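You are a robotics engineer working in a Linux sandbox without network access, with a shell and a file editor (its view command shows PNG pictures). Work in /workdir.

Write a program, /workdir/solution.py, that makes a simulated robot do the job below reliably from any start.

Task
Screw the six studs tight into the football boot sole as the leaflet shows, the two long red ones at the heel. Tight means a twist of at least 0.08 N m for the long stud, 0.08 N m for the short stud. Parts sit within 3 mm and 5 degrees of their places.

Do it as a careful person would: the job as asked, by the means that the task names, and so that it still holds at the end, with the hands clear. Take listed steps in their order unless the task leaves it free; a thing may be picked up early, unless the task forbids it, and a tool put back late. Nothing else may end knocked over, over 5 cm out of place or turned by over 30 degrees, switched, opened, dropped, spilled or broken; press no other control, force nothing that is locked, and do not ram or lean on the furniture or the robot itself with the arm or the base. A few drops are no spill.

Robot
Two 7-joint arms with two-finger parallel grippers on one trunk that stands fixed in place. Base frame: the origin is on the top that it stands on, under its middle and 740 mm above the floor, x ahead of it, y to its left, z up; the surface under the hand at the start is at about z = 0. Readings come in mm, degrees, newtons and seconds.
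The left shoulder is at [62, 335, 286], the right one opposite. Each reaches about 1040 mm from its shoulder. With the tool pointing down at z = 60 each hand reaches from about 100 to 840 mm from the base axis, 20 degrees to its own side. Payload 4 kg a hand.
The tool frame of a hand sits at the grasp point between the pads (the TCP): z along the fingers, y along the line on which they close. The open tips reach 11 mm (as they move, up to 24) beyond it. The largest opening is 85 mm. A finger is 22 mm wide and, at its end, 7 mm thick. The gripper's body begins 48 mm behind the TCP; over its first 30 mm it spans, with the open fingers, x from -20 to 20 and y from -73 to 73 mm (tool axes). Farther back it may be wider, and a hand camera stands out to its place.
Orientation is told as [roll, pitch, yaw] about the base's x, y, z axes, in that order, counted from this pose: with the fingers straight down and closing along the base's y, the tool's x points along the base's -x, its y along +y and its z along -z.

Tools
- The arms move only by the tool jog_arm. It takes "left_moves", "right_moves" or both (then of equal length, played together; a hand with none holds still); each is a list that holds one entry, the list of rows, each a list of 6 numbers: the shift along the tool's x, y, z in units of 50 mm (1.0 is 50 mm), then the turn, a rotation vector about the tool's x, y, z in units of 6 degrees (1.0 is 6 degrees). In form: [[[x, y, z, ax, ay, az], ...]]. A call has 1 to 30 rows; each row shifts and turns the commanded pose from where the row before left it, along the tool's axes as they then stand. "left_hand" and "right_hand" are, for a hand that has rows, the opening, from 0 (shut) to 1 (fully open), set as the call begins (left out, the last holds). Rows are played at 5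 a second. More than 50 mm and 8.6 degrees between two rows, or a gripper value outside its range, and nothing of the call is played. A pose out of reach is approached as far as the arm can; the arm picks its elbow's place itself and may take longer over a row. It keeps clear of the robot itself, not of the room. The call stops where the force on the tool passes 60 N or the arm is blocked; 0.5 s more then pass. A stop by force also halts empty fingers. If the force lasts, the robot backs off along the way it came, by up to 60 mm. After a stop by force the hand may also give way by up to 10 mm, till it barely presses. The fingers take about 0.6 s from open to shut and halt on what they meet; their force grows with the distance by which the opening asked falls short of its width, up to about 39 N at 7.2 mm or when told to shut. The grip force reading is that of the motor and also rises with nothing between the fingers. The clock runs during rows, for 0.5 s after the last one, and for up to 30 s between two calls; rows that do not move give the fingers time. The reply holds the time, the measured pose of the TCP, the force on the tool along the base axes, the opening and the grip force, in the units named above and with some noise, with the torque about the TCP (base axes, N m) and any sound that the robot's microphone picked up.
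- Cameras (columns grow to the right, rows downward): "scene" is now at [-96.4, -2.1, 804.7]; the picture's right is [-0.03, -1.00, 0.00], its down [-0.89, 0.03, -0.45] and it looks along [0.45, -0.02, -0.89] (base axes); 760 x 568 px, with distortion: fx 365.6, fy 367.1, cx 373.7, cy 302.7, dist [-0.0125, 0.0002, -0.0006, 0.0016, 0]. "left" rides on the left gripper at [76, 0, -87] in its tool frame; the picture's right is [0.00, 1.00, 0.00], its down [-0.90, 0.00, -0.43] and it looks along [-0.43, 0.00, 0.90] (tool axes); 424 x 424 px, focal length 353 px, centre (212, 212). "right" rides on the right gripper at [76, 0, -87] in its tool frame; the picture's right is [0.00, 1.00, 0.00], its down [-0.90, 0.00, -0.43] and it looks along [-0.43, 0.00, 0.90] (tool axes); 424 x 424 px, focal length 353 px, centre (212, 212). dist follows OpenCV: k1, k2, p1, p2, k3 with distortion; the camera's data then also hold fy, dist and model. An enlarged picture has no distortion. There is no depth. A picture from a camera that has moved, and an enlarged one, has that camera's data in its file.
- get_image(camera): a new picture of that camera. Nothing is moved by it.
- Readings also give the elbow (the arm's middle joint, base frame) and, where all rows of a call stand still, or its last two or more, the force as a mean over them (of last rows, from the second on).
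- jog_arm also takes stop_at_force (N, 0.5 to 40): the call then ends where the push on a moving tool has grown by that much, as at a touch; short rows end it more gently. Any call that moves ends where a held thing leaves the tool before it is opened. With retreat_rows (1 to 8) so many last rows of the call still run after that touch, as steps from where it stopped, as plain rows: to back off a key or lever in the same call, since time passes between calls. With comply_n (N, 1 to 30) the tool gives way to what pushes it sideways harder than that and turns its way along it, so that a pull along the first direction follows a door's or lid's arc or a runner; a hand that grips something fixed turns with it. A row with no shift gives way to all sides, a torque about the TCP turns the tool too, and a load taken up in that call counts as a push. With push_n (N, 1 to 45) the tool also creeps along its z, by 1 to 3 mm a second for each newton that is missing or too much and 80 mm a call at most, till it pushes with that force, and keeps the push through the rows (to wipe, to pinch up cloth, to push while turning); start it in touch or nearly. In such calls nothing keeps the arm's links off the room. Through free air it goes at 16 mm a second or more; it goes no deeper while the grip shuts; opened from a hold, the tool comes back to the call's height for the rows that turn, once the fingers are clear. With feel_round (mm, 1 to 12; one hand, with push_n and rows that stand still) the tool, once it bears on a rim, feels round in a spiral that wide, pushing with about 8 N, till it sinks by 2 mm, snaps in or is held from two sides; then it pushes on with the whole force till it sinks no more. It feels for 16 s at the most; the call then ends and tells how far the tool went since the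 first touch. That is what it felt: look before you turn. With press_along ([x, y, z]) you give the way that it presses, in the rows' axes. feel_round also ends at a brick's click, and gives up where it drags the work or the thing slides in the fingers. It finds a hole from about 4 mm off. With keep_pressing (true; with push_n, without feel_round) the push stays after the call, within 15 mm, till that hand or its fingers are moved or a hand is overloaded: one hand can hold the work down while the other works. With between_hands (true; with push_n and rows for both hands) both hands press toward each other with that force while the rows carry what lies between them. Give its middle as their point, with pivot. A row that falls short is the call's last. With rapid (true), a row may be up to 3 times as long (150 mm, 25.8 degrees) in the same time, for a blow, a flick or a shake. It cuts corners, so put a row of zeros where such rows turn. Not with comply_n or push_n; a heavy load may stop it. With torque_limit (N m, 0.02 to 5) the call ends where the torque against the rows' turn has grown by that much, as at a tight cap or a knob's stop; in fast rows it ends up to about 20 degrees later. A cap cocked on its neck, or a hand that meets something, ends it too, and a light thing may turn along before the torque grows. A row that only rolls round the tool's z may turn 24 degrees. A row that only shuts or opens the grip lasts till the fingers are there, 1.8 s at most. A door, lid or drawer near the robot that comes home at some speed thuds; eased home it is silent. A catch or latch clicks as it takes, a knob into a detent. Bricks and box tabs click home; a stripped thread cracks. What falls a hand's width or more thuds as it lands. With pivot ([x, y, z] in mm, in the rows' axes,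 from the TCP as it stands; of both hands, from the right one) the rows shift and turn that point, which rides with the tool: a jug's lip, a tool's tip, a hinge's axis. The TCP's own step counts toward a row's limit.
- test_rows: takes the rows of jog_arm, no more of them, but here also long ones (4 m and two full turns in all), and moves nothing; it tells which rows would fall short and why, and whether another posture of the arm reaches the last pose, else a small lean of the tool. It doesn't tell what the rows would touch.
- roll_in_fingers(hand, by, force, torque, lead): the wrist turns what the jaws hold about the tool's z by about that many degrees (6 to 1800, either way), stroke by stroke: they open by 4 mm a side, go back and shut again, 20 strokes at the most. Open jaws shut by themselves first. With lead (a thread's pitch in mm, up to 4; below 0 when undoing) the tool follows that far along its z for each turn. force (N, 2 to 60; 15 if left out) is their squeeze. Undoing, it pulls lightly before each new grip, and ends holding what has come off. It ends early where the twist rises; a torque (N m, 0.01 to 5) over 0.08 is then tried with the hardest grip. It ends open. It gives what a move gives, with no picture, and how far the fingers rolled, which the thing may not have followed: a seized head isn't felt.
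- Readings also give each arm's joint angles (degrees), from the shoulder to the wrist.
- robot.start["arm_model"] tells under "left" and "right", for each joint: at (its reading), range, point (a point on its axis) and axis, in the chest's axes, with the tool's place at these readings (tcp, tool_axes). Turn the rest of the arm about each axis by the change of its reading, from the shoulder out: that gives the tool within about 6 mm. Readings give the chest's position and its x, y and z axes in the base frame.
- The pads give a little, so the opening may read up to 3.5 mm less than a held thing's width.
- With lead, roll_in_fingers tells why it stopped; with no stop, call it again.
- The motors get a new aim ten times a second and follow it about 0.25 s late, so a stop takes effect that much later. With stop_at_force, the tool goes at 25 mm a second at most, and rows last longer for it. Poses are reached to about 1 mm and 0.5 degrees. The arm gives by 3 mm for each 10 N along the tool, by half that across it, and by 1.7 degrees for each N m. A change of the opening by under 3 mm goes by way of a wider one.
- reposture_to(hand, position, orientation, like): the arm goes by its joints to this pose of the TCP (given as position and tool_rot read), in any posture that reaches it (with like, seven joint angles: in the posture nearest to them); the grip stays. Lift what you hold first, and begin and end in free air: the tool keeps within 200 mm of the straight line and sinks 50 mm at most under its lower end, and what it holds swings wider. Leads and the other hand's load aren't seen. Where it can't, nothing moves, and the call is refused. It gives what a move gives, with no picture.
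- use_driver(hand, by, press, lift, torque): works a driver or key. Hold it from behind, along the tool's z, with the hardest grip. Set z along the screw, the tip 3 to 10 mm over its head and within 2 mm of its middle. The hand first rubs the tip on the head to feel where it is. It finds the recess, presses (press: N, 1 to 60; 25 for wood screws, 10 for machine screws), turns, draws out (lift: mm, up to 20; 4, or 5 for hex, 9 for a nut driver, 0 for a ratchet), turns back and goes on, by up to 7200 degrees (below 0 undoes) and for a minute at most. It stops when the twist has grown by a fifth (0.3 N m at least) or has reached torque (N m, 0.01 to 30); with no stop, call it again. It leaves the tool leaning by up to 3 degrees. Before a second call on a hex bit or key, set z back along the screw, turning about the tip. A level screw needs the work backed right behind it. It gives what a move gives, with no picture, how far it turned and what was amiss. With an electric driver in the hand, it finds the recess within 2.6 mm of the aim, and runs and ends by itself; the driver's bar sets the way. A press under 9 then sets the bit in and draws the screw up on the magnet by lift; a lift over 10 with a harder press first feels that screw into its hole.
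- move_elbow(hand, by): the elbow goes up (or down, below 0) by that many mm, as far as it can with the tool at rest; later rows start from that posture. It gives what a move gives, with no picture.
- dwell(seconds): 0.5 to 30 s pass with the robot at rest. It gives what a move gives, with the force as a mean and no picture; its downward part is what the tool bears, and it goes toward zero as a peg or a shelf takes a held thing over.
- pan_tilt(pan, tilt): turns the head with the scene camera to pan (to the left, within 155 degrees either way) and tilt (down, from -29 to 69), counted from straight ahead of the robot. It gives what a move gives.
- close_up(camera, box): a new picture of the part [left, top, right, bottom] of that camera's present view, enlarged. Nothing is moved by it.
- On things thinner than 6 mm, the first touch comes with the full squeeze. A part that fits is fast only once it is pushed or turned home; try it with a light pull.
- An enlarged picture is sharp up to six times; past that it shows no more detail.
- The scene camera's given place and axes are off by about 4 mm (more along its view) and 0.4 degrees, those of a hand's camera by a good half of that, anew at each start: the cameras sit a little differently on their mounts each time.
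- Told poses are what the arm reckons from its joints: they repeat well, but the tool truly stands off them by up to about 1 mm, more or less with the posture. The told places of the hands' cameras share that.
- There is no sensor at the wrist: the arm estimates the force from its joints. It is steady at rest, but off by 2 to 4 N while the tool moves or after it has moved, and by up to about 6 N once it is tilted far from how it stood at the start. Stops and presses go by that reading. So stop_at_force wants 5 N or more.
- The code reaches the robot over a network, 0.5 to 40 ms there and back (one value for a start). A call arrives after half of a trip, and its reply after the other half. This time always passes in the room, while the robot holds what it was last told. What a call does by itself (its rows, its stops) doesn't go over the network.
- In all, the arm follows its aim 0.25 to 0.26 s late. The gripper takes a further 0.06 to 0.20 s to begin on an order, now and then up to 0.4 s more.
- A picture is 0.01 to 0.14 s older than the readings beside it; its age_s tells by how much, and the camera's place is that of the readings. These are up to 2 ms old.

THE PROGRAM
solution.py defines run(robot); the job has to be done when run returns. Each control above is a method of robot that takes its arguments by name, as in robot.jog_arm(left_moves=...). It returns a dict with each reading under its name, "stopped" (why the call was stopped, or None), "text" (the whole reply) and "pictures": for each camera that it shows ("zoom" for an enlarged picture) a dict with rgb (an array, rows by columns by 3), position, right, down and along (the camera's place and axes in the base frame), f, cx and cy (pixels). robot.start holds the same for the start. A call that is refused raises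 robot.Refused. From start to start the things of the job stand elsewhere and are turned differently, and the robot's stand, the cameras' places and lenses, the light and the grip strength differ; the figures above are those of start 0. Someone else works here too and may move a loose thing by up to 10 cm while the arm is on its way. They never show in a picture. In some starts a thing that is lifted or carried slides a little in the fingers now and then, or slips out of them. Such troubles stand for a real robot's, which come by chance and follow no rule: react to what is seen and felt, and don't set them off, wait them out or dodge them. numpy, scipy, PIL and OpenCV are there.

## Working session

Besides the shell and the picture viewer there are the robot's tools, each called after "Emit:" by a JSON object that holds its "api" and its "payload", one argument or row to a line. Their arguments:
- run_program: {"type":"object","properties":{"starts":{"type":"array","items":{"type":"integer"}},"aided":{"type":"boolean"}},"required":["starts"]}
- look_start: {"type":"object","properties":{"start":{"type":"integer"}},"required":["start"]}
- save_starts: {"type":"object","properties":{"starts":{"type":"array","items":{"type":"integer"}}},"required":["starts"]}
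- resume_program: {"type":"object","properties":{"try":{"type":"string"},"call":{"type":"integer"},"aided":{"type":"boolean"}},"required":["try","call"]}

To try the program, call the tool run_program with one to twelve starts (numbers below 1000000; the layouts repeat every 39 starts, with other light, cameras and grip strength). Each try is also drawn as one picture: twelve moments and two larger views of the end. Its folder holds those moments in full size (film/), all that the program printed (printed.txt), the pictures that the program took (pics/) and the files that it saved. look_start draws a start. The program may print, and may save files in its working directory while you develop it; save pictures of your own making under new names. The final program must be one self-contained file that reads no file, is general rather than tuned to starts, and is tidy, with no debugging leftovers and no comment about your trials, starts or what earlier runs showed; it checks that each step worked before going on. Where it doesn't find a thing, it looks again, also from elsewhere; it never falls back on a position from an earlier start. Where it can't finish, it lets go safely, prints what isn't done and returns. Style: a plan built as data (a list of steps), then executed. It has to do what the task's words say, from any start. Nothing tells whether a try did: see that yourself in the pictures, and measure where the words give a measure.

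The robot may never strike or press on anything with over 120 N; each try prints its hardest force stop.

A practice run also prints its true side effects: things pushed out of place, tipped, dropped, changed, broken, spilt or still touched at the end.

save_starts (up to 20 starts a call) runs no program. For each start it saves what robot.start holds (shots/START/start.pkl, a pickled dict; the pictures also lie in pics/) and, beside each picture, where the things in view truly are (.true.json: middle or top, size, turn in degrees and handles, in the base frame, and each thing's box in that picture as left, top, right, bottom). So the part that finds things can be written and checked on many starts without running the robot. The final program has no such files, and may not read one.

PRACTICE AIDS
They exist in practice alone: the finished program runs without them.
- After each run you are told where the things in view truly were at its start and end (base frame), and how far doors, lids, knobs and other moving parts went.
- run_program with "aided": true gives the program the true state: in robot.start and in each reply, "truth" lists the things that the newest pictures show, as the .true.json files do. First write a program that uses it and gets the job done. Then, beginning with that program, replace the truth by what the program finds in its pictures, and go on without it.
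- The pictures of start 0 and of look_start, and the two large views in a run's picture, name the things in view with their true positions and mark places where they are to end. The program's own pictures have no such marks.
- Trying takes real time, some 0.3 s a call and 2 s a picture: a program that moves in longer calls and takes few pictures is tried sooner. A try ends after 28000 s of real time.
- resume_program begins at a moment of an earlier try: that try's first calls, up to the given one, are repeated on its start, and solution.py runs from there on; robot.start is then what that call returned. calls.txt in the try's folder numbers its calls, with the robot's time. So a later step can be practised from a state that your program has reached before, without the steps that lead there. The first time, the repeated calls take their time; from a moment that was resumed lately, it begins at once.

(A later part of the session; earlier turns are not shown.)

```bash
cd /workdir; wc -l src/*.py; cat src/a_head.py src/b_arm.py
```

```text
  149 src/a_head.py
   57 src/b_arm.py
  128 src/c_shapes.py
  147 src/d_view.py
  130 src/e_room.py
  370 src/f_plan.py
  149 src/g_find.py
  125 src/h_body.py
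  496 src/i_job.py
 1751 total
"""Screw six studs into a football boot sole: red ones at the heel, then the middle pair, then the toe pair.

Lengths are in mm, joint angles in degrees, poses are 4 x 4 matrices in the base frame.
A stud's frame lies at the middle of its flange's underside, with z towards the dome and x towards a corner.
"""
import itertools
import warnings
from collections import Counter
from contextlib import suppress
from dataclasses import dataclass, field

import cv2
import numpy as np
from scipy.linalg import eigh
from scipy.ndimage import uniform_filter1d
from scipy.sparse.csgraph import dijkstra
from scipy.spatial.transform import Rotation

HANDS = ("left", "right")
UP = np.array([0.0, 0.0, 1.0])

# The parts.
FLANGE_RADIUS, FLANGE_TOP = 9.5, 2.05
FLAT_RADIUS, CORNER_RADIUS = 7.4, 8.545
HEX_TOP = {"long": 16.0, "short": 11.05}
DOME_HEIGHT = 3.0
THREAD_LENGTH, THREAD_RADIUS, THREAD_PITCH = 5.5, 2.5, 0.8
SOLE_HEIGHT, SOCKET_HEIGHT = 56.5, 58.0
SOLE_OUTLINE = [(136, 12), (132, 26), (119, 38), (100, 46.5), (80, 50.5), (62, 50), (44, 44), (0, 24), (-18, 21),
                (-36, 22.5), (-80, 32), (-100, 33), (-114, 31), (-126, 25), (-133, 15), (-136.5, 0), (-134, -14),
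                (-126, -25), (-112, -33), (-90, -36), (-30, -36), (35, -48.5), (55, -50), (72, -48), (88, -43),
                (110, -29), (125, -15), (134, -2)]
SOCKETS = {"heel 1": (-100.0, -21.3), "heel 2": (-100.0, 19.2), "middle 1": (35.0, -32.0), "middle 2": (35.0, 23.6),
           "toe 1": (87.8, -26.0), "toe 2": (87.8, 33.3)}
BOARD_HALF, BOARD_HEIGHT = (90.0, 100.0), 9.0
HOLDERS, HOLDER_HALF, HOLDER_HEIGHT = [(40.0, 0.0), (-39.5, 50.0), (-39.5, -50.0)], 20.0, 21.0
TABLE_SIZE = (800.0, 1200.0)
LEAFLET_HALF, LEAFLET_LEAN, LEAFLET_HEIGHT = 210.0, 150.0, 265.0

# The hand, in its tool frame.
FULL_OPENING = 85.3
PAD_HALF_WIDTH, PAD_LENGTH, PAD_THICKNESS = 11.0, 37.5, 8.0
CAMERA_PLACE = np.array([75.6, 0.0, -86.7])
CAMERA_SIZE = (424, 424)
CAMERA_AXES = np.array([[0.0, 1.0, 0.0], [-0.9025, 0.0, -0.4307], [-0.4307, 0.0, 0.9025]])
FINGERS_DOWN = np.diag([-1.0, 1.0, -1.0])

# The way of working.
PARKED = np.array([0.0, -15.0, 0.0, 45.0, 0.0, 90.0, 0.0])
FARTHEST_SWING = 125.0   # of the first joint; beyond it the arm would reach round behind the robot
WORK_OPENING = 26.0      # clears the flange by 3.5 mm a side
HOVER = 28.0             # the hand takes its last look from this far above its goal
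TRAVEL_HEIGHT = 90.0     # on its way the hand stays above everything that lies on the table
PUSH = 45.0              # a stud that lies too close to something is pushed this far
CATCH_TURN = 35.0        # enough for the thread to take hold before the fingers open
FULL_TURN = 2160.0       # from there the stud turns about this far until its flange bears
ELBOW_SHARE = 0.3        # the elbow swings along by this share of the hand's turn
SQUEEZE = 35.0           # N; of the fingers while they turn a stud
TORQUE = 0.15            # N m; the task asks for at least 0.08
AWKWARD = 5.5            # a stroke that costs more is weighed against laying the stud down and grasping it anew
REST_COSTS = {0: 3.0, 38: 4.0, 112: 10.0, 180: 20.0}    # by a stud's tilt: upright, leaning, lying and upside down
TRIES = 12               # for each step of the plan


class Trouble(Exception):
    """A step did not work out; the job looks again and makes a new plan."""


class Refusal(Trouble):
    """The robot would not carry out an order."""


class NoWay(Trouble):
    """An arm cannot get to a posture."""


# ---------------------------------------------------------------- geometry

def unit(v):
    v = np.asarray(v, float)
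    return v / np.maximum(np.linalg.norm(v, axis=-1, keepdims=True), 1e-9)


def turn(axis, degrees):
    """Rotation matrices about the x (0), y (1) or z (2) axis."""
    angle = np.radians(degrees)
    i, j = (axis + 1) % 3, (axis + 2) % 3
    matrix = np.zeros(np.shape(angle) + (3, 3))
    matrix[..., axis, axis] = 1
    matrix[..., i, i] = matrix[..., j, j] = np.cos(angle)
    matrix[..., j, i] = np.sin(angle)
    matrix[..., i, j] = -matrix[..., j, i]
    return matrix


def frame(position=(0, 0, 0), rotation=np.eye(3)):
    position = np.asarray(position, float)
    pose = np.zeros(np.broadcast_shapes(position.shape[:-1], rotation.shape[:-2]) + (4, 4))
    pose[..., :3, :3], pose[..., :3, 3], pose[..., 3, 3] = rotation, position, 1
    return pose


def flat_poses(xs, ys, yaws=(0,), z=0.0):
    """Level poses for all combinations of the values."""
    x, y, yaw = (grid.ravel() for grid in np.meshgrid(xs, ys, yaws))
    return frame(np.column_stack([x, y, np.full(len(x), z)]), turn(2, yaw))


def shifted(pose, shift):
    return frame(pose[..., :3, 3] + shift, pose[..., :3, :3])


def swung(pose, pivot, rotation):
    """The pose after a rotation about a point."""
    return frame(pivot, rotation) @ shifted(pose, -pivot)


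def onto(a, b):
    """The shortest rotation that takes direction a to direction b."""
    return Rotation.from_rotvec(unit(np.cross(a, b)) * angle_between(a, b), degrees=True).as_matrix()


def inverse(pose):
    back = np.swapaxes(pose[..., :3, :3], -1, -2)
    return frame(-(back @ pose[..., :3, 3:])[..., 0], back)


def carry(pose, points):
    """Points of a pose's frame, in the frame that the pose is given in."""
    return np.asarray(points) @ np.swapaxes(pose[..., :3, :3], -1, -2) + pose[..., None, :3, 3]


def angle_between(a, b):
    return np.degrees(np.arccos(np.clip(np.sum(unit(a) * unit(b), axis=-1), -1, 1)))


def heading(v):
    return np.degrees(np.arctan2(v[..., 1], v[..., 0]))


def distance(a, b):
    return np.linalg.norm(np.asarray(a) - b, axis=-1)


def fingertip(opening):
    """How far the fingertips reach beyond the TCP; the linkage swings them forward as they shut."""
    return np.sqrt(57.5 ** 2 - (opening / 2 - 5.7) ** 2) - 33.0


# ---------------------------------------------------------------- arm kinematics

class Arm:
    """The joints of one arm: they turn about z and y by turns when the arm stands straight up."""

    def __init__(self, model, chest):
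        rotation, offset, points, axes = np.eye(3), np.zeros(3), [], []
        for reading, point, axis in zip(model["at"], np.array(model["point"]), np.array(model["axis"])):
            points.append(rotation @ point + offset)
            axes.append(rotation @ axis)
            back = Rotation.from_rotvec(-reading * unit(axis), degrees=True).as_matrix()
            offset, rotation = offset + rotation @ (point - back @ point), rotation @ back
        points = np.array(points + [rotation @ model["tcp"] + offset]) + chest
        self.foot, self.links = points[0], np.diff(points, axis=0)
        self.signs = np.sign(np.sum(axes, axis=1))
        self.tool_axes = np.round(rotation @ np.array(model["tool_axes"]).T)
        self.limits = np.array(model["range"])

    def chain(self, joints):
        """The places of the seven joints, and the tool's pose."""
        angles = np.asarray(joints) * self.signs
        rotation, place, places = np.eye(3), self.foot + 0 * angles[..., :3], []
        for i, link in enumerate(self.links):
            places.append(place)
            rotation = rotation @ turn(1 if i % 2 else 2, angles[..., i])
            place = place + rotation @ link
        return np.stack(places, -2), frame(place, rotation @ self.tool_axes)

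    def solve(self, tool, third, bend):
        """Joints for a tool pose, given the third joint and the sign of the sixth; NaN where out of reach."""
        links = self.links
        upper, fore = links[1:3, 2].sum(), links[3:5, 2].sum()
        shoulder_step, elbow_step = links[:2, 1].sum(), links[2:5, 1].sum()
        last = tool[..., :3, :3] @ self.tool_axes.T
        wrist = tool[..., :3, 3] - last @ links[5:].sum(0) - self.foot - UP * links[0, 2]
        a3 = third * self.signs[2] + 0 * wrist[..., 0]
        cos_part, sin_part = 2 * upper * fore, 2 * shoulder_step * fore * np.sin(np.radians(a3))
        rest = (np.sum(wrist ** 2, -1) - upper ** 2 - fore ** 2 - elbow_step ** 2 - shoulder_step ** 2
                - 2 * shoulder_step * elbow_step * np.cos(np.radians(a3)))
        with np.errstate(invalid="ignore"):
            a4 = np.degrees(np.arctan2(sin_part, cos_part) + np.arccos(rest / np.hypot(cos_part, sin_part)))
            bent = turn(1, a4) @ [0, elbow_step, fore] + UP * upper
            span = (turn(2, a3) @ bent[..., None])[..., 0] + [0, shoulder_step, 0]
            a2 = np.degrees(np.arccos(wrist[..., 2] / np.hypot(span[..., 0], span[..., 2]))
                            - np.arctan2(span[..., 0], span[..., 2]))
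            a1 = heading(wrist) - heading((turn(1, a2) @ span[..., None])[..., 0])
            left = np.swapaxes(turn(2, a1) @ turn(1, a2) @ turn(2, a3) @ turn(1, a4), -1, -2) @ last
            a5 = np.degrees(np.arctan2(bend * left[..., 1, 2], bend * left[..., 0, 2]))
            a6 = bend * np.degrees(np.arccos(left[..., 2, 2].clip(-1, 1)))
            a7 = np.degrees(np.arctan2(bend * left[..., 2, 1], -bend * left[..., 2, 0]))
            return (np.stack([a1, a2, a3, a4, a5, a6, a7], -1) * self.signs + 180) % 360 - 180

    def slack(self, joints):
        """Each joint's way to its nearer limit."""
        return np.minimum(joints - self.limits[:, 0], self.limits[:, 1] - joints)
```

```bash
cd /workdir; sed -n 25,64p runs/021_start40/log.txt | cut -c1-420; ls runs/021_start40; ls runs/021_start40/pics | head -30
```

```text
   31.9 >> seat long heel
   31.9 >> inspect
   31.9    stroke right 0.8 swing 0.0
   37.5    repo l [376.2 328.3 809.8] tilt 60.0 F [-2.9, -1.1, 0.0] w 25.6  dq 1 q [ -1. -15.  -0.  45.  -0.  90.   0.]
   41.9    repo r [ 357.9 -327.   173.9] tilt 0.1 F [0.7, 0.2, 1.2] w 26.5  dq 0 q [  0.  10.   0. 124.   0.  46.  -0.]
   43.0    view 9 boards [(0.7, array([ 338.66, -298.85]), np.float64(33.3))]
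   43.0    view 9 spots [('long', 375, -329, 19), ('short', 158, -320, 10)]
   43.0    view 10 long 0.63 [ 368.88 -322.3    18.75] tilt 96.5 az -53 x 48.1 d  0.8s
   43.0    view 10 long 0.68 [ 368.8  -322.2    18.69] tilt 97.5 az -53 x 49.4 d [-0.08  0.09 -0.06] 0.4s
   43.0    loose [ 368.77 -322.2    18.58] tilt 97.5 az -53 x 49.4
   43.0    direct 8.0 0.4s
   43.0    planned right 4.3 [-14.55   0.    23.99] slant 80.0 spin 60.0
   43.0 >> pick
   43.0    stroke right 4.3 swing 0.0
   47.3    repo r [ 381.8 -339.5  131.4] tilt 17.3 F [-1.9, 4.2, 2.2] w 26.5  dq 1 q [-12.  26.   1. 114. -14.  55. -31.]
   50.8    jog_ r [ 380.8 -338.6   65.1] tilt 17.5 F [-1.0, 2.4, 2.7] w 26.5 
   50.8    view 11 long 0.87 [ 368.17 -321.     18.39] tilt 98.8 az -53 x 51.6 d [-0.6   1.21 -0.2 ] 0.0s
   52.8    jog_ r [ 380.3 -338.1   45.2] tilt 17.5 F [-1.7, 2.4, 2.1] w 26.5 
   54.4    jog_ r [ 381.  -338.2   36.9] tilt 17.5 F [-1.9, 2.3, 2.9] w 26.5 
   55.5    jog_ r [ 385.8 -339.7   45.1] tilt 17.5 F [-1.2, 2.8, 2.5] w 0.0 stopped in row 2 (right hand): the force on the tool passed its limit at 60 N (the readings are from after the stop); the commanded pose is now the measured one stops so far: 1, the hardest at 60 N stopped in row 2 (right hand): the force on the tool passed its limit at 60 N (the readings are from after the stop); the commanded pose is now th
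   55.5 !! the fingers shut to 0.0 mm, not on a stud
   55.5 >> recover
   56.8    jog_ l [376.1 328.3 809.8] tilt 60.0 F [-2.1, -0.1, 0.4] w 25.6  stops so far: 1, the hardest at 60 N
   58.3    jog_ r [ 385.7 -339.7   45.1] tilt 17.4 F [-0.7, 2.9, 1.8] w 26.0  stops so far: 1, the hardest at 60 N
   60.4    jog_ r [ 386.2 -339.8  131.8] tilt 17.4 F [-1.1, 3.0, 1.4] w 26.0  stops so far: 1, the hardest at 60 N
   62.7    repo r [ 534.2 -345.2  451.9] tilt 23.8 F [0.2, 0.1, -1.0] w 26.0  stops so far: 1, the hardest at 60 N dq 3 q [ -9.   6.  -2.  79.  -7.  73. -16.]
   64.9    repo r [ 376.1 -329.   810.1] tilt 59.9 F [1.3, -2.0, -0.2] w 26.0  stops so far: 1, the hardest at 60 N dq 1 q [ -1. -15.   0.  45.  -1.  90.   0.]
   64.9 >> survey
   65.9    view 13 sole 0.62 [238.92 126.39] 165.2
   65.9    view 14 sole 0.62 [238.97 126.4 ] 165.2
   65.9    view 15 sole 0.56 [236.8  127.35] 165.2
   65.9    view 13 boards [(0.51, array([291.21, 436.69]), np.float64(-5.1))]
   65.9    view 14 boards [(0.65, array([291.  , 437.04]), np.float64(-5.2)), (0.7, array([ 333.81, -297.63]), np.float64(33.6))]
   65.9    view 15 boards [(0.66, array([ 333.68, -297.03]), np.float64(33.7))]
   65.9    view 13 spots [('short', 439, 423, 10), ('short', 274, 289, 10)]
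   65.9    view 14 spots [('long', 366, -323, 19), ('short', 180, -154, 10), ('short', 439, 422, 10), ('short', 275, 290, 10)]
   65.9    view 15 spots [('long', 366, -323, 19), ('short', 179, -154, 10), ('short', 164, -321, 10)]
   65.9 >> seat long heel
   65.9 >> inspect
   65.9    stroke left 0.9 swing 0.0
calls.txt
film
film.png
fits.pkl
log.txt
pics
printed.txt
solution.py
views.pkl
000_left.json
000_left.png
000_right.json
000_right.png
000_scene.json
000_scene.png
002_scene.json
002_scene.png
003_zoom.json
003_zoom.png
004_zoom.json
004_zoom.png
005_zoom.json
005_zoom.png
013_scene.json
013_scene.png
014_zoom.json
014_zoom.png
015_zoom.json
015_zoom.png
016_zoom.json
016_zoom.png
017_zoom.json
017_zoom.png
021_zoom.json
021_zoom.png
027_zoom.json
027_zoom.png
028_zoom.json
028_zoom.png
```

```bash
cd /workdir; cat src/h_body.py src/i_job.py
```

```text
# ---------------------------------------------------------------- the robot's controls

def jog_rows(at, poses, step):
    """The rows of jog_arm that lead from one pose through the others."""
    rows = []
    for pose in poses:
        change = inverse(at) @ pose
        spin = Rotation.from_matrix(change[:3, :3]).as_rotvec(degrees=True)
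        count = int(max(distance(change[:3, 3], 0) / step, distance(spin, 0) / 8)) + 1
        for i in range(count):
            done = Rotation.from_rotvec(spin * i / count, degrees=True).as_matrix()
            rows.append(np.r_[change[:3, 3] @ done / count / 50, spin / count / 6].tolist())
        at = pose
    return rows


class Body:
    """Moves and pictures in terms of poses."""

    def __init__(self, robot):
        self.robot, self.readings = robot, robot.start
        self.arms = {hand: Arm(robot.start["arm_model"][hand], np.array(robot.start["chest position"]))
                     for hand in HANDS}
        self.pictures = robot.start["pictures"]
        self.camera_places = {hand: CAMERA_PLACE for hand in HANDS}

    def order(self, control, **arguments):
        try:
            reply = getattr(self.robot, control)(**arguments)
        except self.robot.Refused as refusal:
            raise Refusal(f"{control} was refused: {refusal}")
        if "left_position" in reply:
            self.readings = reply
        return reply

    def tool(self, hand):
        rotation = Rotation.from_euler("xyz", self.readings[hand + "_tool_rot"], degrees=True).as_matrix()
        return frame(self.readings[hand + "_position"], rotation @ FINGERS_DOWN)

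    def joints(self, hand):
        return np.array(self.readings[hand + "_joint angles"])

    def opening(self, hand):
        return self.readings[hand + "_grip_width"]

    def swing_to(self, hand, joints, halvings=4):
        """Move by the joints. A move that the arm refuses is made in two halves."""
        tool = self.arms[hand].chain(joints)[1]
        with warnings.catch_warnings():
            warnings.simplefilter("ignore")
            angles = Rotation.from_matrix(tool[:3, :3] @ FINGERS_DOWN).as_euler("xyz", degrees=True)
        try:
            reply = self.order("reposture_to", hand=hand, position=tool[:3, 3].tolist(), orientation=angles.tolist(),
                               like=joints.tolist())
        except Refusal:
            if not halvings:
                raise
            self.swing_to(hand, (self.joints(hand) + joints) / 2, halvings - 1)
            return self.swing_to(hand, joints, halvings - 1)
        if reply["stopped"] or distance(self.tool(hand)[:3, 3], tool[:3, 3]) > 15:
            raise Trouble(f"the {hand} arm did not arrive: {reply['stopped']}")

    def jog(self, hand, *poses, step=15.0, guard=None):
        """Move the tool through poses, in steps of at most that many mm, and let it settle at the last one."""
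        for way in (poses, poses[-1:]):
            rows = jog_rows(self.tool(hand), way, step) + [[0.0] * 6] * 2
            limits = {"stop_at_force": guard} if guard else {}
            for first in range(0, len(rows), 30):
                reply = self.order("jog_arm", **{hand + "_moves": [rows[first:first + 30]]}, **limits)
                if reply["stopped"]:
                    raise Trouble(f"the {hand} hand was stopped: {reply['stopped']}")
            miss = inverse(self.tool(hand)) @ poses[-1]
            if distance(miss[:3, 3], 0) < 4 and np.trace(miss[:3, :3]) > 2.995:
                return
        raise Trouble(f"the {hand} hand fell short")

    def set_opening(self, hand, opening):
        self.order("jog_arm", **{hand + "_moves": [[[0.0] * 6] * 4], hand + "_hand": opening / FULL_OPENING})
        return self.opening(hand)

    def enlarge(self, name, camera, point, half):
        """An enlarged picture of a point's surroundings, or of the whole view if no point is given."""
        box = [0, 0, *camera.size]
        if point is not None:
            reach = np.minimum(max(half * camera.scale(point) / camera.size[1], 1 / 12), 0.5) * camera.size
            middle = np.clip(camera.project(point), reach, camera.size - reach)
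            box = [*(middle - reach), *(middle + reach)]
        return self.order("close_up", camera=name, box=[int(value) for value in box])["pictures"]["zoom"]

    def camera(self, name, eye, axes):
        lens = self.pictures[name]
        return Camera(eye, axes, lens["f"], (lens["cx"], lens["cy"]), lens["rgb"].shape[1::-1])

    def hand_camera(self, hand):
        tool = self.tool(hand)
        return self.camera(hand, carry(tool, [self.camera_places[hand]])[0], CAMERA_AXES @ tool[:3, :3].T)

    def look(self, hand, point=None, half=24.0):
        camera = self.hand_camera(hand)
        return View(self.enlarge(hand, camera, point, half), camera.eye)

    def look_from_head(self, point=None, half=290.0):
        lens = self.pictures["scene"]
        camera = self.camera("scene", lens["position"], [lens[name] for name in ("right", "down", "along")])
        picture = self.enlarge("scene", camera, point, half)
        return View(picture, picture["position"])

    def turn_head(self, pan, tilt):
        self.order("pan_tilt", pan=pan, tilt=tilt)
        self.pictures = {**self.pictures, **self.order("get_image", camera="scene")["pictures"]}

    def finger_solids(self, hand):
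        return hand_solids(self.tool(hand), self.opening(hand))

    def calibrate(self, hand):
        """Find where the hand's camera really sits from how the open pads show in its picture."""
        tool = self.tool(hand)
        view = self.look(hand, carry(tool, [(0, 0, 0)])[0], 56)
        guesses = [shifted(tool, depth * view.axes[2]) for depth in range(-10, 11, 2)]
        score, seen = view.locate(PADS_SHAPE, guesses, 8, (3, 3, 3, 0.01, 0.01, 0.01), normal=view.axes[2])
        if score > 0.6:
            self.camera_places[hand] = self.camera_places[hand] - (inverse(tool) @ seen)[:3, 3]
        return score > 0.6


# ---------------------------------------------------------------- the job

@dataclass
class Load:
    """A stud in a hand, with its pose in the tool's frame."""
    hand: str
    kind: str
    pose: np.ndarray


class Job:
    def __init__(self, robot):
        self.body, self.room = Body(robot), Room()
        self.planner = Planner(self.body.arms, self.room, self.body.joints)
        self.load, self.stroke = None, None
        self.calibrated, self.tight, self.explored = set(), set(), []

    # Moving about.

    def holds(self, hand):
        return self.load is not None and self.load.hand == hand

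    def free_hands(self):
        return [self.load.hand] if self.load else HANDS

    def check_grip(self):
        if self.load and self.body.opening(self.load.hand) < 3:
            self.load = None
            raise Trouble("the stud slipped out of the fingers")

    def rise(self, hand, way):
        if way > 4:
            self.body.jog(hand, shifted(self.body.tool(hand), way * UP))

    def travel(self, hand, joints):
        """Go up to the travel height and on to a posture."""
        self.rise(hand, way_up(self.body.tool(hand)))
        for leg in self.planner.route(hand, joints, self.holds(hand)):
            self.body.swing_to(hand, leg)
            self.check_grip()

    def park(self, hand):
        if not is_parked(self.body.joints(hand)):
            self.travel(hand, PARKED)

    def start(self, stroke):
        if not np.isfinite(stroke.cost):
            raise NoWay("no hand can get there")
        self.stroke = stroke
        self.park(HANDS[stroke.hand == "left"])
        self.travel(stroke.hand, stroke.joints)

    def hover(self, stroke):
        self.start(stroke)
        self.body.jog(stroke.hand, hovering(stroke.tool), guard=12)

    def lower(self, hand, tool):
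        """Line up above a pose, then come down on it."""
        above = shifted(tool, UP * (self.body.tool(hand) - tool)[2, 3])
        self.body.jog(hand, above, shifted(tool, 8 * UP), guard=12)
        self.body.jog(hand, tool, step=4, guard=12)

    # Looking.

    def learn_room(self):
        for tilt in (66, 60, 69):
            self.body.turn_head(0, tilt)
            view = self.body.look_from_head()
            table_score, table = find_table(view)
            leaflet_score, leaflet = find_leaflet(view, table[:3, 3])
            if min(table_score, leaflet_score) > 0.3:
                self.room.corner, self.room.leaflet = table[:3, 3], leaflet
                return
        raise Trouble("the table and the leaflet do not show")

    def calibrate(self, hand):
        """Calibrate a hand's camera; if the pads do not stand out, try against other backgrounds."""
        if self.body.opening(hand) < FULL_OPENING - 2:
            self.body.set_opening(hand, FULL_OPENING)
        for roll in (0, 60, -60, None):
            if self.body.calibrate(hand):
                self.calibrated.add(hand)
                return
            if roll is not None:
                self.travel(hand, PARKED + roll * np.eye(7)[6])
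                self.body.order("dwell", seconds=0.5)
        raise Trouble(f"the {hand} camera does not show the fingers")

    def arm_solids(self):
        return [box.solid() for hand in HANDS for box in self.planner.arm_boxes(hand, self.body.joints(hand))]

    def support_solids(self):
        return [box.solid() for box in self.room.supports()[1:]]

    def survey(self):
        """Look over the whole table from the head, and with a hand's camera for what is then still missing."""
        room, blockers = self.room, self.arm_solids()
        self.learn_room()
        views = [self.body.look_from_head(np.array([260, room.corner[1] - across, 0])) for across in (280, 600, 920)]
        score, sole = max((find_sole(view, room) for view in views), key=lambda fit: fit[0])
        room.sole = sole if score > 0.4 else None
        room.boards = [board for board in room.boards if hidden(board[None, :3, 3], views[0].eye, blockers)[0]]
        room.studs = [stud for stud in room.studs if hidden(stud.middle[None], views[0].eye, blockers)[0]]
        self.explored = []
        for view in views:
            self.note_boards(view)
        while (room.sole is None or len(room.boards) < 2) and self.explore(everywhere=room.sole is None):
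            pass
        if room.sole is None:
            raise Trouble("the sole does not show")
        for view in views:
            self.note_spots(view, blockers)
        while self.studs_missing() and self.explore(everywhere=False):
            pass

    def studs_missing(self):
        kinds = [stud.kind for stud in self.room.studs + [self.load] if stud] + list(self.room.seated.values())
        return kinds.count("long") < 2 or kinds.count("short") < 4

    def note_boards(self, view):
        for _, pose in find_boards(view, self.room):
            self.room.boards = [old for old in self.room.boards if distance(old[:3, 3], pose[:3, 3]) > 150] + [pose]

    def note_spots(self, view, blockers):
        for spot in find_spots(view, self.room, blockers):
            if all(distance(spot.middle, stud.middle) > (16 if stud.measured else 24) for stud in self.room.studs):
                self.room.studs.append(spot)

    def explore(self, everywhere):
        """Inspect one more part of the table, first those that the head cannot see. False if none is left."""
        room, eye = self.room, self.body.pictures["scene"]["position"]
        blockers = [box.solid() for box in room.screens()[2:] + room.sole_boxes()] + self.arm_solids()
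        places = flat_poses(np.arange(-30, room.corner[0] - 40, 50), room.corner[1] - np.arange(50, 1170, 50))[:, :3, 3]
        places = places[gaps(places + 30 * UP, room.screens() + self.planner.columns(), 20) > 15]
        worth = np.where(hidden(places + 10 * UP, eye, blockers) & (places[:, 0] > 50), 1.0, 0.05 * everywhere)
        for seen in self.explored:
            worth *= distance(places, seen) > 120
        if not worth.any():
            return False
        place = places[np.argmax((distance(places[:, None], places) < 110) @ worth * (worth > 0))]
        self.explored.append(place)
        with suppress(NoWay):
            self.inspect(cheapest(self.planner.viewpoint(hand, place, 340) for hand in self.free_hands()))
        return True

    def inspect(self, stroke):
        """Look down from a viewpoint with a hand's camera, and note what shows there."""
        room = self.room
        self.start(stroke)
        self.body.order("dwell", seconds=0.5)
        view = self.body.look(stroke.hand)
        self.note_boards(view)
        score, sole = find_sole(view, room)
        if score > 0.45:
            room.sole = sole
        if room.sole is None:
            return
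        blockers = self.body.finger_solids(stroke.hand) + [box.solid() for box in self.planner.columns()]
        screens = blockers + [box.solid() for box in room.sole_boxes()]
        room.studs = [stud for stud in room.studs
                      if not view.shows(stud.middle, 25) or hidden(stud.middle[None], view.eye, screens)[0]]
        self.note_spots(view, blockers)

    def examine(self, spot):
        """Go to a spot and measure the studs round it. Returns those of its kind, nearest first."""
        room = self.room
        stroke = cheapest(self.planner.viewpoint(hand, spot.middle, 250) for hand in HANDS)
        room.studs.remove(spot)
        self.inspect(stroke)
        if all(distance(spot.middle, other.middle) > 22 for other in room.studs):
            room.studs.append(spot)
        found, blockers = [], self.body.finger_solids(stroke.hand) + self.support_solids()
        for near in [other for other in room.studs if distance(other.middle, spot.middle) < 55]:
            room.studs.remove(near)
            score, stud = measure_loose(self.body.look(stroke.hand, near.middle, 26), room, near, blockers)
            if score > 0.3 and all(distance(stud.middle, other.middle) > 10 for other in room.studs):
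                socket = room.socket_under(stud.pose)
                if socket:
                    room.seated[socket] = stud.kind
                else:
                    room.studs.append(stud)
                    found.append(stud)
        if not found:
            self.planner.failed.append(stroke)
        return sorted((stud for stud in found if stud.kind == spot.kind), key=lambda s: distance(s.middle, spot.middle))

    def find_stud(self, kind):
        """A loose stud of that kind, freshly measured; None if one turns out to stand in a socket."""
        surveyed, seated = False, len(self.room.seated)
        for _ in range(60):
            spots = [stud for stud in self.room.studs if stud.kind == kind]
            if spots:
                with suppress(NoWay):
                    found = self.examine(max(spots, key=lambda spot: spot.on_sole))
                    if len(self.room.seated) > seated:
                        return None
                    if found:
                        return found[0]
            elif not surveyed:
                self.take_stock()
                surveyed = True
            elif not self.explore(everywhere=True):
                break
        raise Trouble(f"no loose {kind} stud is to be found")

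    def measure(self, hand, kind, guesses, reach, blockers=(), normal=UP):
        """The pose of a stud near the guesses, or None."""
        view = self.body.look(hand, Stud(kind, guesses[0]).middle)
        score, pose = view.locate(STUD_SHAPES[kind], guesses, reach, STUD_SLACK,
                                  self.body.finger_solids(hand) + list(blockers), normal)
        return pose if score > 0.42 else None

    def measure_load(self):
        """See how the stud now sits between the fingers. True if it has not slid since the last look."""
        self.check_grip()
        load, tool = self.load, self.body.tool(self.load.hand)
        stud, sight = Stud(load.kind, tool @ load.pose), self.body.hand_camera(load.hand).axes[2]
        for slants, reach in (((0, -15, 15, -30, 30), 6), (range(0, 360, 15), 14)):
            turns = Rotation.from_rotvec(np.outer(slants, tool[:3, 1]), degrees=True).as_matrix()
            guesses = [swung(stud.pose, stud.middle, slant) @ frame(rotation=turn(2, spin))
                       for slant in turns for spin in range(0, 60, 15)]
            pose = self.measure(load.hand, load.kind, guesses, reach, normal=sight)
            if pose is not None:
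                load.pose = inverse(tool) @ pose
                return distance(pose[:3, 3], stud.pose[:3, 3]) < 2 and angle_between(pose[:3, 2], stud.pose[:3, 2]) < 4
        raise Trouble("the stud does not show between the fingers")

    def measure_socket(self, hand, socket):
        """Look at an empty socket past the held stud, and correct the sole's place by it."""
        expected, tool = self.room.socket(socket), self.body.tool(hand)
        blockers = [placed(tool @ self.load.pose, solid) for solid in STUD_SHAPES[self.load.kind].solids]
        blockers += self.body.finger_solids(hand)
        view = self.body.look(hand, expected, 28)
        score, pose = view.locate(SOCKET_SHAPE, [frame(expected)], 16, (3, 3, 3, 0.01, 0.01, 0.01), blockers)
        if score < 0.55 or abs(pose[2, 3] - SOCKET_HEIGHT) > 6:
            raise Trouble(f"the socket '{socket}' is not where it was")
        place = slid_to_height(pose, view.eye, pose[:3, 3], (pose[2, 3] + SOCKET_HEIGHT) / 2)[:3, 3]
        self.room.sole = shifted(self.room.sole, (place - expected) * [1, 1, 0])
        if not is_socket(self.body.look(hand), self.room, socket, blockers):
            raise Trouble(f"another socket lies where '{socket}' was")
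        return place

    def measure_seated(self, hand, socket):
        """The pose of the stud that stands in a socket, or None."""
        place = self.room.socket(socket)
        pose = self.measure(hand, self.room.seated[socket], frame(place + 2.5 * UP, turn(2, np.arange(0, 60, 10))), 12)
        if pose is None or angle_between(pose[:3, 2], UP) > 8 or not -4 < pose[2, 3] - place[2] < 8:
            return None
        self.room.sole = shifted(self.room.sole, (pose[:3, 3] - place) * [1, 1, 0])
        return frame(pose[:3, 3], onto(pose[:3, 2], UP) @ pose[:3, :3])

    # Handling.

    def pick(self, stud, stroke):
        hand = stroke.hand
        self.hover(stroke)
        pose = self.measure(hand, stud.kind, [stud.pose], 6, self.support_solids())
        if pose is None or angle_between(pose[:3, 2], stud.pose[:3, 2]) > 10:
            raise Trouble("the stud is not where it was")
        seen = Stud(stud.kind, pose).middle
        pose = slid_to_height(pose, self.body.hand_camera(hand).eye, seen, (seen[2] + stud.middle[2]) / 2)
        self.lower(hand, shifted(stroke.tool, Stud(stud.kind, pose).middle - stud.middle))
        width = self.body.set_opening(hand, 0)
        if not 11 < width < 21:
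            raise Trouble(f"the fingers shut to {width} mm, not on a stud")
        self.room.studs.remove(stud)
        self.load = Load(hand, stud.kind, inverse(self.body.tool(hand)) @ pose)
        self.rise(hand, HOVER + 15)
        self.measure_load()

    def nudge(self, stud):
        """Push a stud that no grasp can reach into the open."""
        stroke = cheapest(self.planner.nudging(hand, stud) for hand in HANDS)
        self.hover(stroke)
        self.lower(stroke.hand, stroke.tool)
        way = stroke.goal[:3, 3] - stud.pose[:3, 3]
        stud.pose, stud.measured = stroke.goal, False
        end = shifted(stroke.tool, way)
        self.body.jog(stroke.hand, shifted(end, 5 * unit(way)), end, step=4, guard=10)

    def let_go(self, hand):
        self.load = None
        self.body.set_opening(hand, WORK_OPENING)
        self.rise(hand, HOVER)

    def hover_loaded(self, plan):
        """Carry the stud to the hover of the stroke that plan() gives, planning anew if it slides on the way."""
        for _ in range(4):
            stroke = plan()
            self.hover(stroke)
            if self.measure_load():
                return stroke.goal
        raise Trouble("the stud keeps sliding in the fingers")

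    def tool_for(self, goal):
        """The tool's pose that brings the held stud to the goal's place and axis with the least turn."""
        stud = self.body.tool(self.load.hand) @ self.load.pose
        return frame(goal[:3, 3], onto(stud[:3, 2], goal[:3, 2]) @ stud[:3, :3]) @ inverse(self.load.pose)

    def put_down(self, rests):
        load = self.load
        goal = self.hover_loaded(lambda: self.planner.laying(load.hand, load.pose, rests))
        self.lower(load.hand, self.tool_for(goal))
        self.room.studs.insert(0, Stud(load.kind, goal))
        self.let_go(load.hand)

    def set_in(self, socket):
        """Set the held stud on a socket and turn it until its thread holds it."""
        load, hand = self.load, self.load.hand
        self.hover_loaded(lambda: self.planner.seating(hand, load.pose, socket))
        goal = frame(self.measure_socket(hand, socket) + (THREAD_LENGTH - 0.7) * UP)
        self.lower(hand, shifted(self.tool_for(goal), 4 * UP))
        if not self.measure_load():
            raise Trouble("the stud slid in the fingers")
        tool = self.tool_for(goal)
        self.body.jog(hand, shifted(tool, 2 * UP), shifted(tool, -UP), step=2, guard=20)
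        self.room.seated[socket] = load.kind
        turning = [swung(shifted(tool, -UP), goal[:3, 3], turn(2, -angle)) for angle in np.linspace(0, CATCH_TURN, 7)]
        try:
            self.body.jog(hand, *turning, shifted(turning[-1], 0.7 * UP), step=2, guard=25)
        finally:
            self.let_go(hand)
        if self.measure_seated(hand, socket) is None:
            raise Trouble(f"the stud does not show in the socket '{socket}'")

    def roll(self, stroke):
        """Turn a seated stud until it has twice withstood the torque. False if the arm needs a new posture first."""
        hand, pivot = stroke.hand, stroke.goal[:3, 3]
        angle, total, stops, elbow_gaps = 0.0, 0.0, 0, []
        for _ in range(int(FULL_TURN / stroke.swing) + 8):
            reply = self.body.order("roll_in_fingers", hand=hand, by=stroke.swing - angle, force=SQUEEZE,
                                    torque=TORQUE, lead=THREAD_PITCH)
            if reply["stopped"] and "twist" not in reply["stopped"]:
                raise Trouble(f"the {hand} hand was stopped: {reply['stopped']}")
            stops += bool(reply["stopped"])
            if stops == 2:
                return True
            elbow_gaps.append(self.planner.arm_gap(hand, self.body.joints(hand), self.planner.others(hand)))
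            if not stops and elbow_gaps[-1] < min(30, elbow_gaps[0] - 5):
                return False
            total += reply["fingers rolled"]
            reached = (heading(stroke.tool[:3, 0]) - heading(self.body.tool(hand)[:3, 0]) + 90) % 360 - 90
            angle = (reached + 10) % 60 - 10
            sunk = min(total / 360 * THREAD_PITCH, max(pivot[2] - SOCKET_HEIGHT, 0) + 0.5)
            self.body.jog(hand, *[swung(shifted(stroke.tool, -sunk * UP), pivot, turn(2, -back))
                                  for back in ((reached + angle) / 2, angle)])
        raise Trouble("the stud turns without coming tight")

    def take_stock(self):
        """Bring the arms out of the head's view, keeping hold of a held stud, and survey the table."""
        if self.load and self.body.opening(self.load.hand) < 3:
            self.load = None
        for hand in HANDS:
            if not self.holds(hand):
                self.body.set_opening(hand, WORK_OPENING)
                self.park(hand)
        if self.load:
            places = self.body.arms[self.load.hand].foot * [0, 1, 0] + np.outer((250, 320, 390), [1, 0, 0])
            self.start(cheapest(self.planner.viewpoint(self.load.hand, place, 270) for place in places))
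        self.survey()

    def recover(self):
        if self.stroke:
            self.planner.failed.append(self.stroke)
            self.stroke = None
        if len(self.calibrated) == len(HANDS):
            self.take_stock()

    # The steps of the plan, and how to tell that they are done.

    def prepare(self):
        self.learn_room()
        for hand in HANDS:
            if hand not in self.calibrated:
                self.calibrate(hand)
        self.take_stock()

    def is_prepared(self):
        return self.room.sole is not None

    def seat(self, kind, pair, _):
        """Bring a stud into an empty socket of the pair, or at least to where it can be grasped better."""
        planner, sockets = self.planner, self.room.sockets(pair, filled=False)
        if self.load is None:
            stud = self.find_stud(kind)
            if stud is None:
                return
            ways = [planner.direct(stud, sockets)]
            if ways[0][0] > 1.5 * AWKWARD:
                ways.append(planner.relayed(stud, planner.rests(kind, stud)))
            cost, pickup = min(ways, key=lambda way: way[0])
            if not np.isfinite(cost):
                return self.nudge(stud)
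            self.pick(stud, pickup)
        hand, held = self.load.hand, self.load.pose
        cost, socket = min((planner.seating(hand, held, name).cost, name) for name in sockets)
        if cost > AWKWARD:
            rests = planner.rests(kind)
            if planner.laying(hand, held, rests).cost < cost:
                return self.put_down(rests)
        self.set_in(socket)

    def is_seated(self, _, pair, count):
        return len(self.room.sockets(pair, filled=True)) >= count

    def tighten(self, _, pair, __):
        """Screw a seated stud of the pair down until it is tight."""
        socket = next(name for name in self.room.sockets(pair, filled=True) if name not in self.tight)
        for _ in range(2):
            expected = frame(self.room.socket(socket) + (THREAD_LENGTH - 1) * UP)
            stroke = cheapest(self.planner.rolling(hand, expected, socket) for hand in HANDS)
            self.hover(stroke)
            stud = self.measure_seated(stroke.hand, socket)
            if stud is not None:
                break
            self.recover()
        else:
            del self.room.seated[socket]
            raise Trouble(f"no stud stands in the socket '{socket}'")
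        for _ in range(int(FULL_TURN / stroke.swing) + 2):
            stroke = self.planner.rolling(stroke.hand, stud, socket)
            self.hover(stroke)
            self.lower(stroke.hand, stroke.tool)
            tight = self.roll(stroke)
            self.let_go(stroke.hand)
            stud = self.measure_seated(stroke.hand, socket)
            if stud is None or tight and stud[2, 3] > SOCKET_HEIGHT + 2.5:
                break
            if tight:
                return self.tight.add(socket)
        raise Trouble(f"the stud in the socket '{socket}' is not down on its flange")

    def is_tight(self, _, pair, count):
        return sum(name in self.tight for name in self.room.sockets(pair, filled=True)) >= count

    def clear_hands(self):
        """Put down what is still held, and park both arms."""
        if self.load:
            self.put_down(self.planner.rests(self.load.kind))
        for hand in HANDS:
            self.body.set_opening(hand, WORK_OPENING)
            self.park(hand)

    def are_hands_clear(self):
        return self.load is None and all(is_parked(self.body.joints(hand)) for hand in HANDS)


# ---------------------------------------------------------------- the plan

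@dataclass(eq=False)
class Step:
    text: str
    action: callable
    is_done: callable
    arguments: tuple = ()


def stud_steps(kind, pair, count):
    name = f"{('first', 'second')[count - 1]} {pair} stud"
    return [Step(f"set in the {name}", Job.seat, Job.is_seated, (kind, pair, count)),
            Step(f"tighten the {name}", Job.tighten, Job.is_tight, (kind, pair, count))]


PLAN = [
    Step("find the sole and the studs", Job.prepare, Job.is_prepared),
    *stud_steps("long", "heel", 1), *stud_steps("long", "heel", 2),
    *stud_steps("short", "middle", 1), *stud_steps("short", "middle", 2),
    *stud_steps("short", "toe", 1), *stud_steps("short", "toe", 2),
    Step("clear the hands", Job.clear_hands, Job.are_hands_clear),
]


def execute(job, plan):
    """Work at the first step that is not done, until all are done or one has used up its tries."""
    tries, troubled = Counter(), False
    while step := next((step for step in plan if not step.is_done(job, *step.arguments)), None):
        tries[step] += 1
        if tries[step] > TRIES:
            return
        try:
            if troubled:
                job.recover()
            troubled = False
            step.action(job, *step.arguments)
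        except Trouble as trouble:
            print(f"While trying to {step.text}: {trouble}.")
            troubled = True


def run(robot):
    job = Job(robot)
    execute(job, PLAN)
    if job.room.corner is not None:
        execute(job, PLAN[-1:])
    undone = [step.text for step in PLAN if not step.is_done(job, *step.arguments)]
    print("Not done: " + "; ".join(undone) + "." if undone else "All six studs are tight.")
```

```bash
cd /workdir; cat dev/show.py | head -40; sed -n 1,45p runs/021_start40/calls.txt | cut -c1-200
```

```text
exec(open('/workdir/dev/lib.py').read())
# usage: show.py cols size run:n,n,n ...
cols,size=int(sys.argv[1]),int(sys.argv[2]); ims=[]
for a in sys.argv[3:]:
    d,ns=a.split(':'); V,F=load_run(d)
    for n in ns.split(','):
        raw=n.endswith('r'); n=int(n.rstrip('r'))
        v=mkview(V[n]); fs=[f for f in F if f[0]==n]
        items=[(shape_of(f[1]),f[3],f[5][2] if len(f[5])>2 else ()) for f in fs if not raw]
        im=overlay(v,items,size/v.rgb.shape[1],f'{d[4:]} {n} '+' '.join(f'{f[2]:.2f}' for f in fs))
        o=np.zeros((size,size,3),np.uint8); o[:im.shape[0]]=im[:size]; ims.append(o)
sheet(ims,cols)
1 1.2 s pan_tilt
2 1.3 s get_image
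3 1.3 s close_up
4 2.0 s close_up
5 2.1 s close_up
6 4.0 s jog_arm
7 12.4 s reposture_to
8 14.4 s jog_arm
9 21.9 s reposture_to
10 23.0 s pan_tilt
11 23.0 s get_image
12 23.0 s close_up
13 23.7 s close_up
14 23.8 s close_up
15 23.8 s close_up
16 30.9 s reposture_to
17 31.9 s dwell
18 31.9 s close_up
19 37.5 s reposture_to
20 41.9 s reposture_to
21 43.0 s dwell
22 43.0 s close_up
23 43.3 s close_up
24 47.3 s reposture_to
25 50.8 s jog_arm
26 50.9 s close_up
27 52.8 s jog_arm
28 54.4 s jog_arm
29 55.5 s jog_arm
30 56.8 s jog_arm
31 58.3 s jog_arm
32 60.4 s jog_arm
33 62.7 s reposture_to
34 64.9 s reposture_to
35 65.9 s pan_tilt
36 66.0 s get_image
37 66.0 s close_up
38 66.6 s close_up
39 66.7 s close_up
40 66.8 s close_up
41 73.2 s reposture_to
42 77.5 s reposture_to
43 78.6 s dwell
44 78.6 s close_up
45 78.9 s close_up
```

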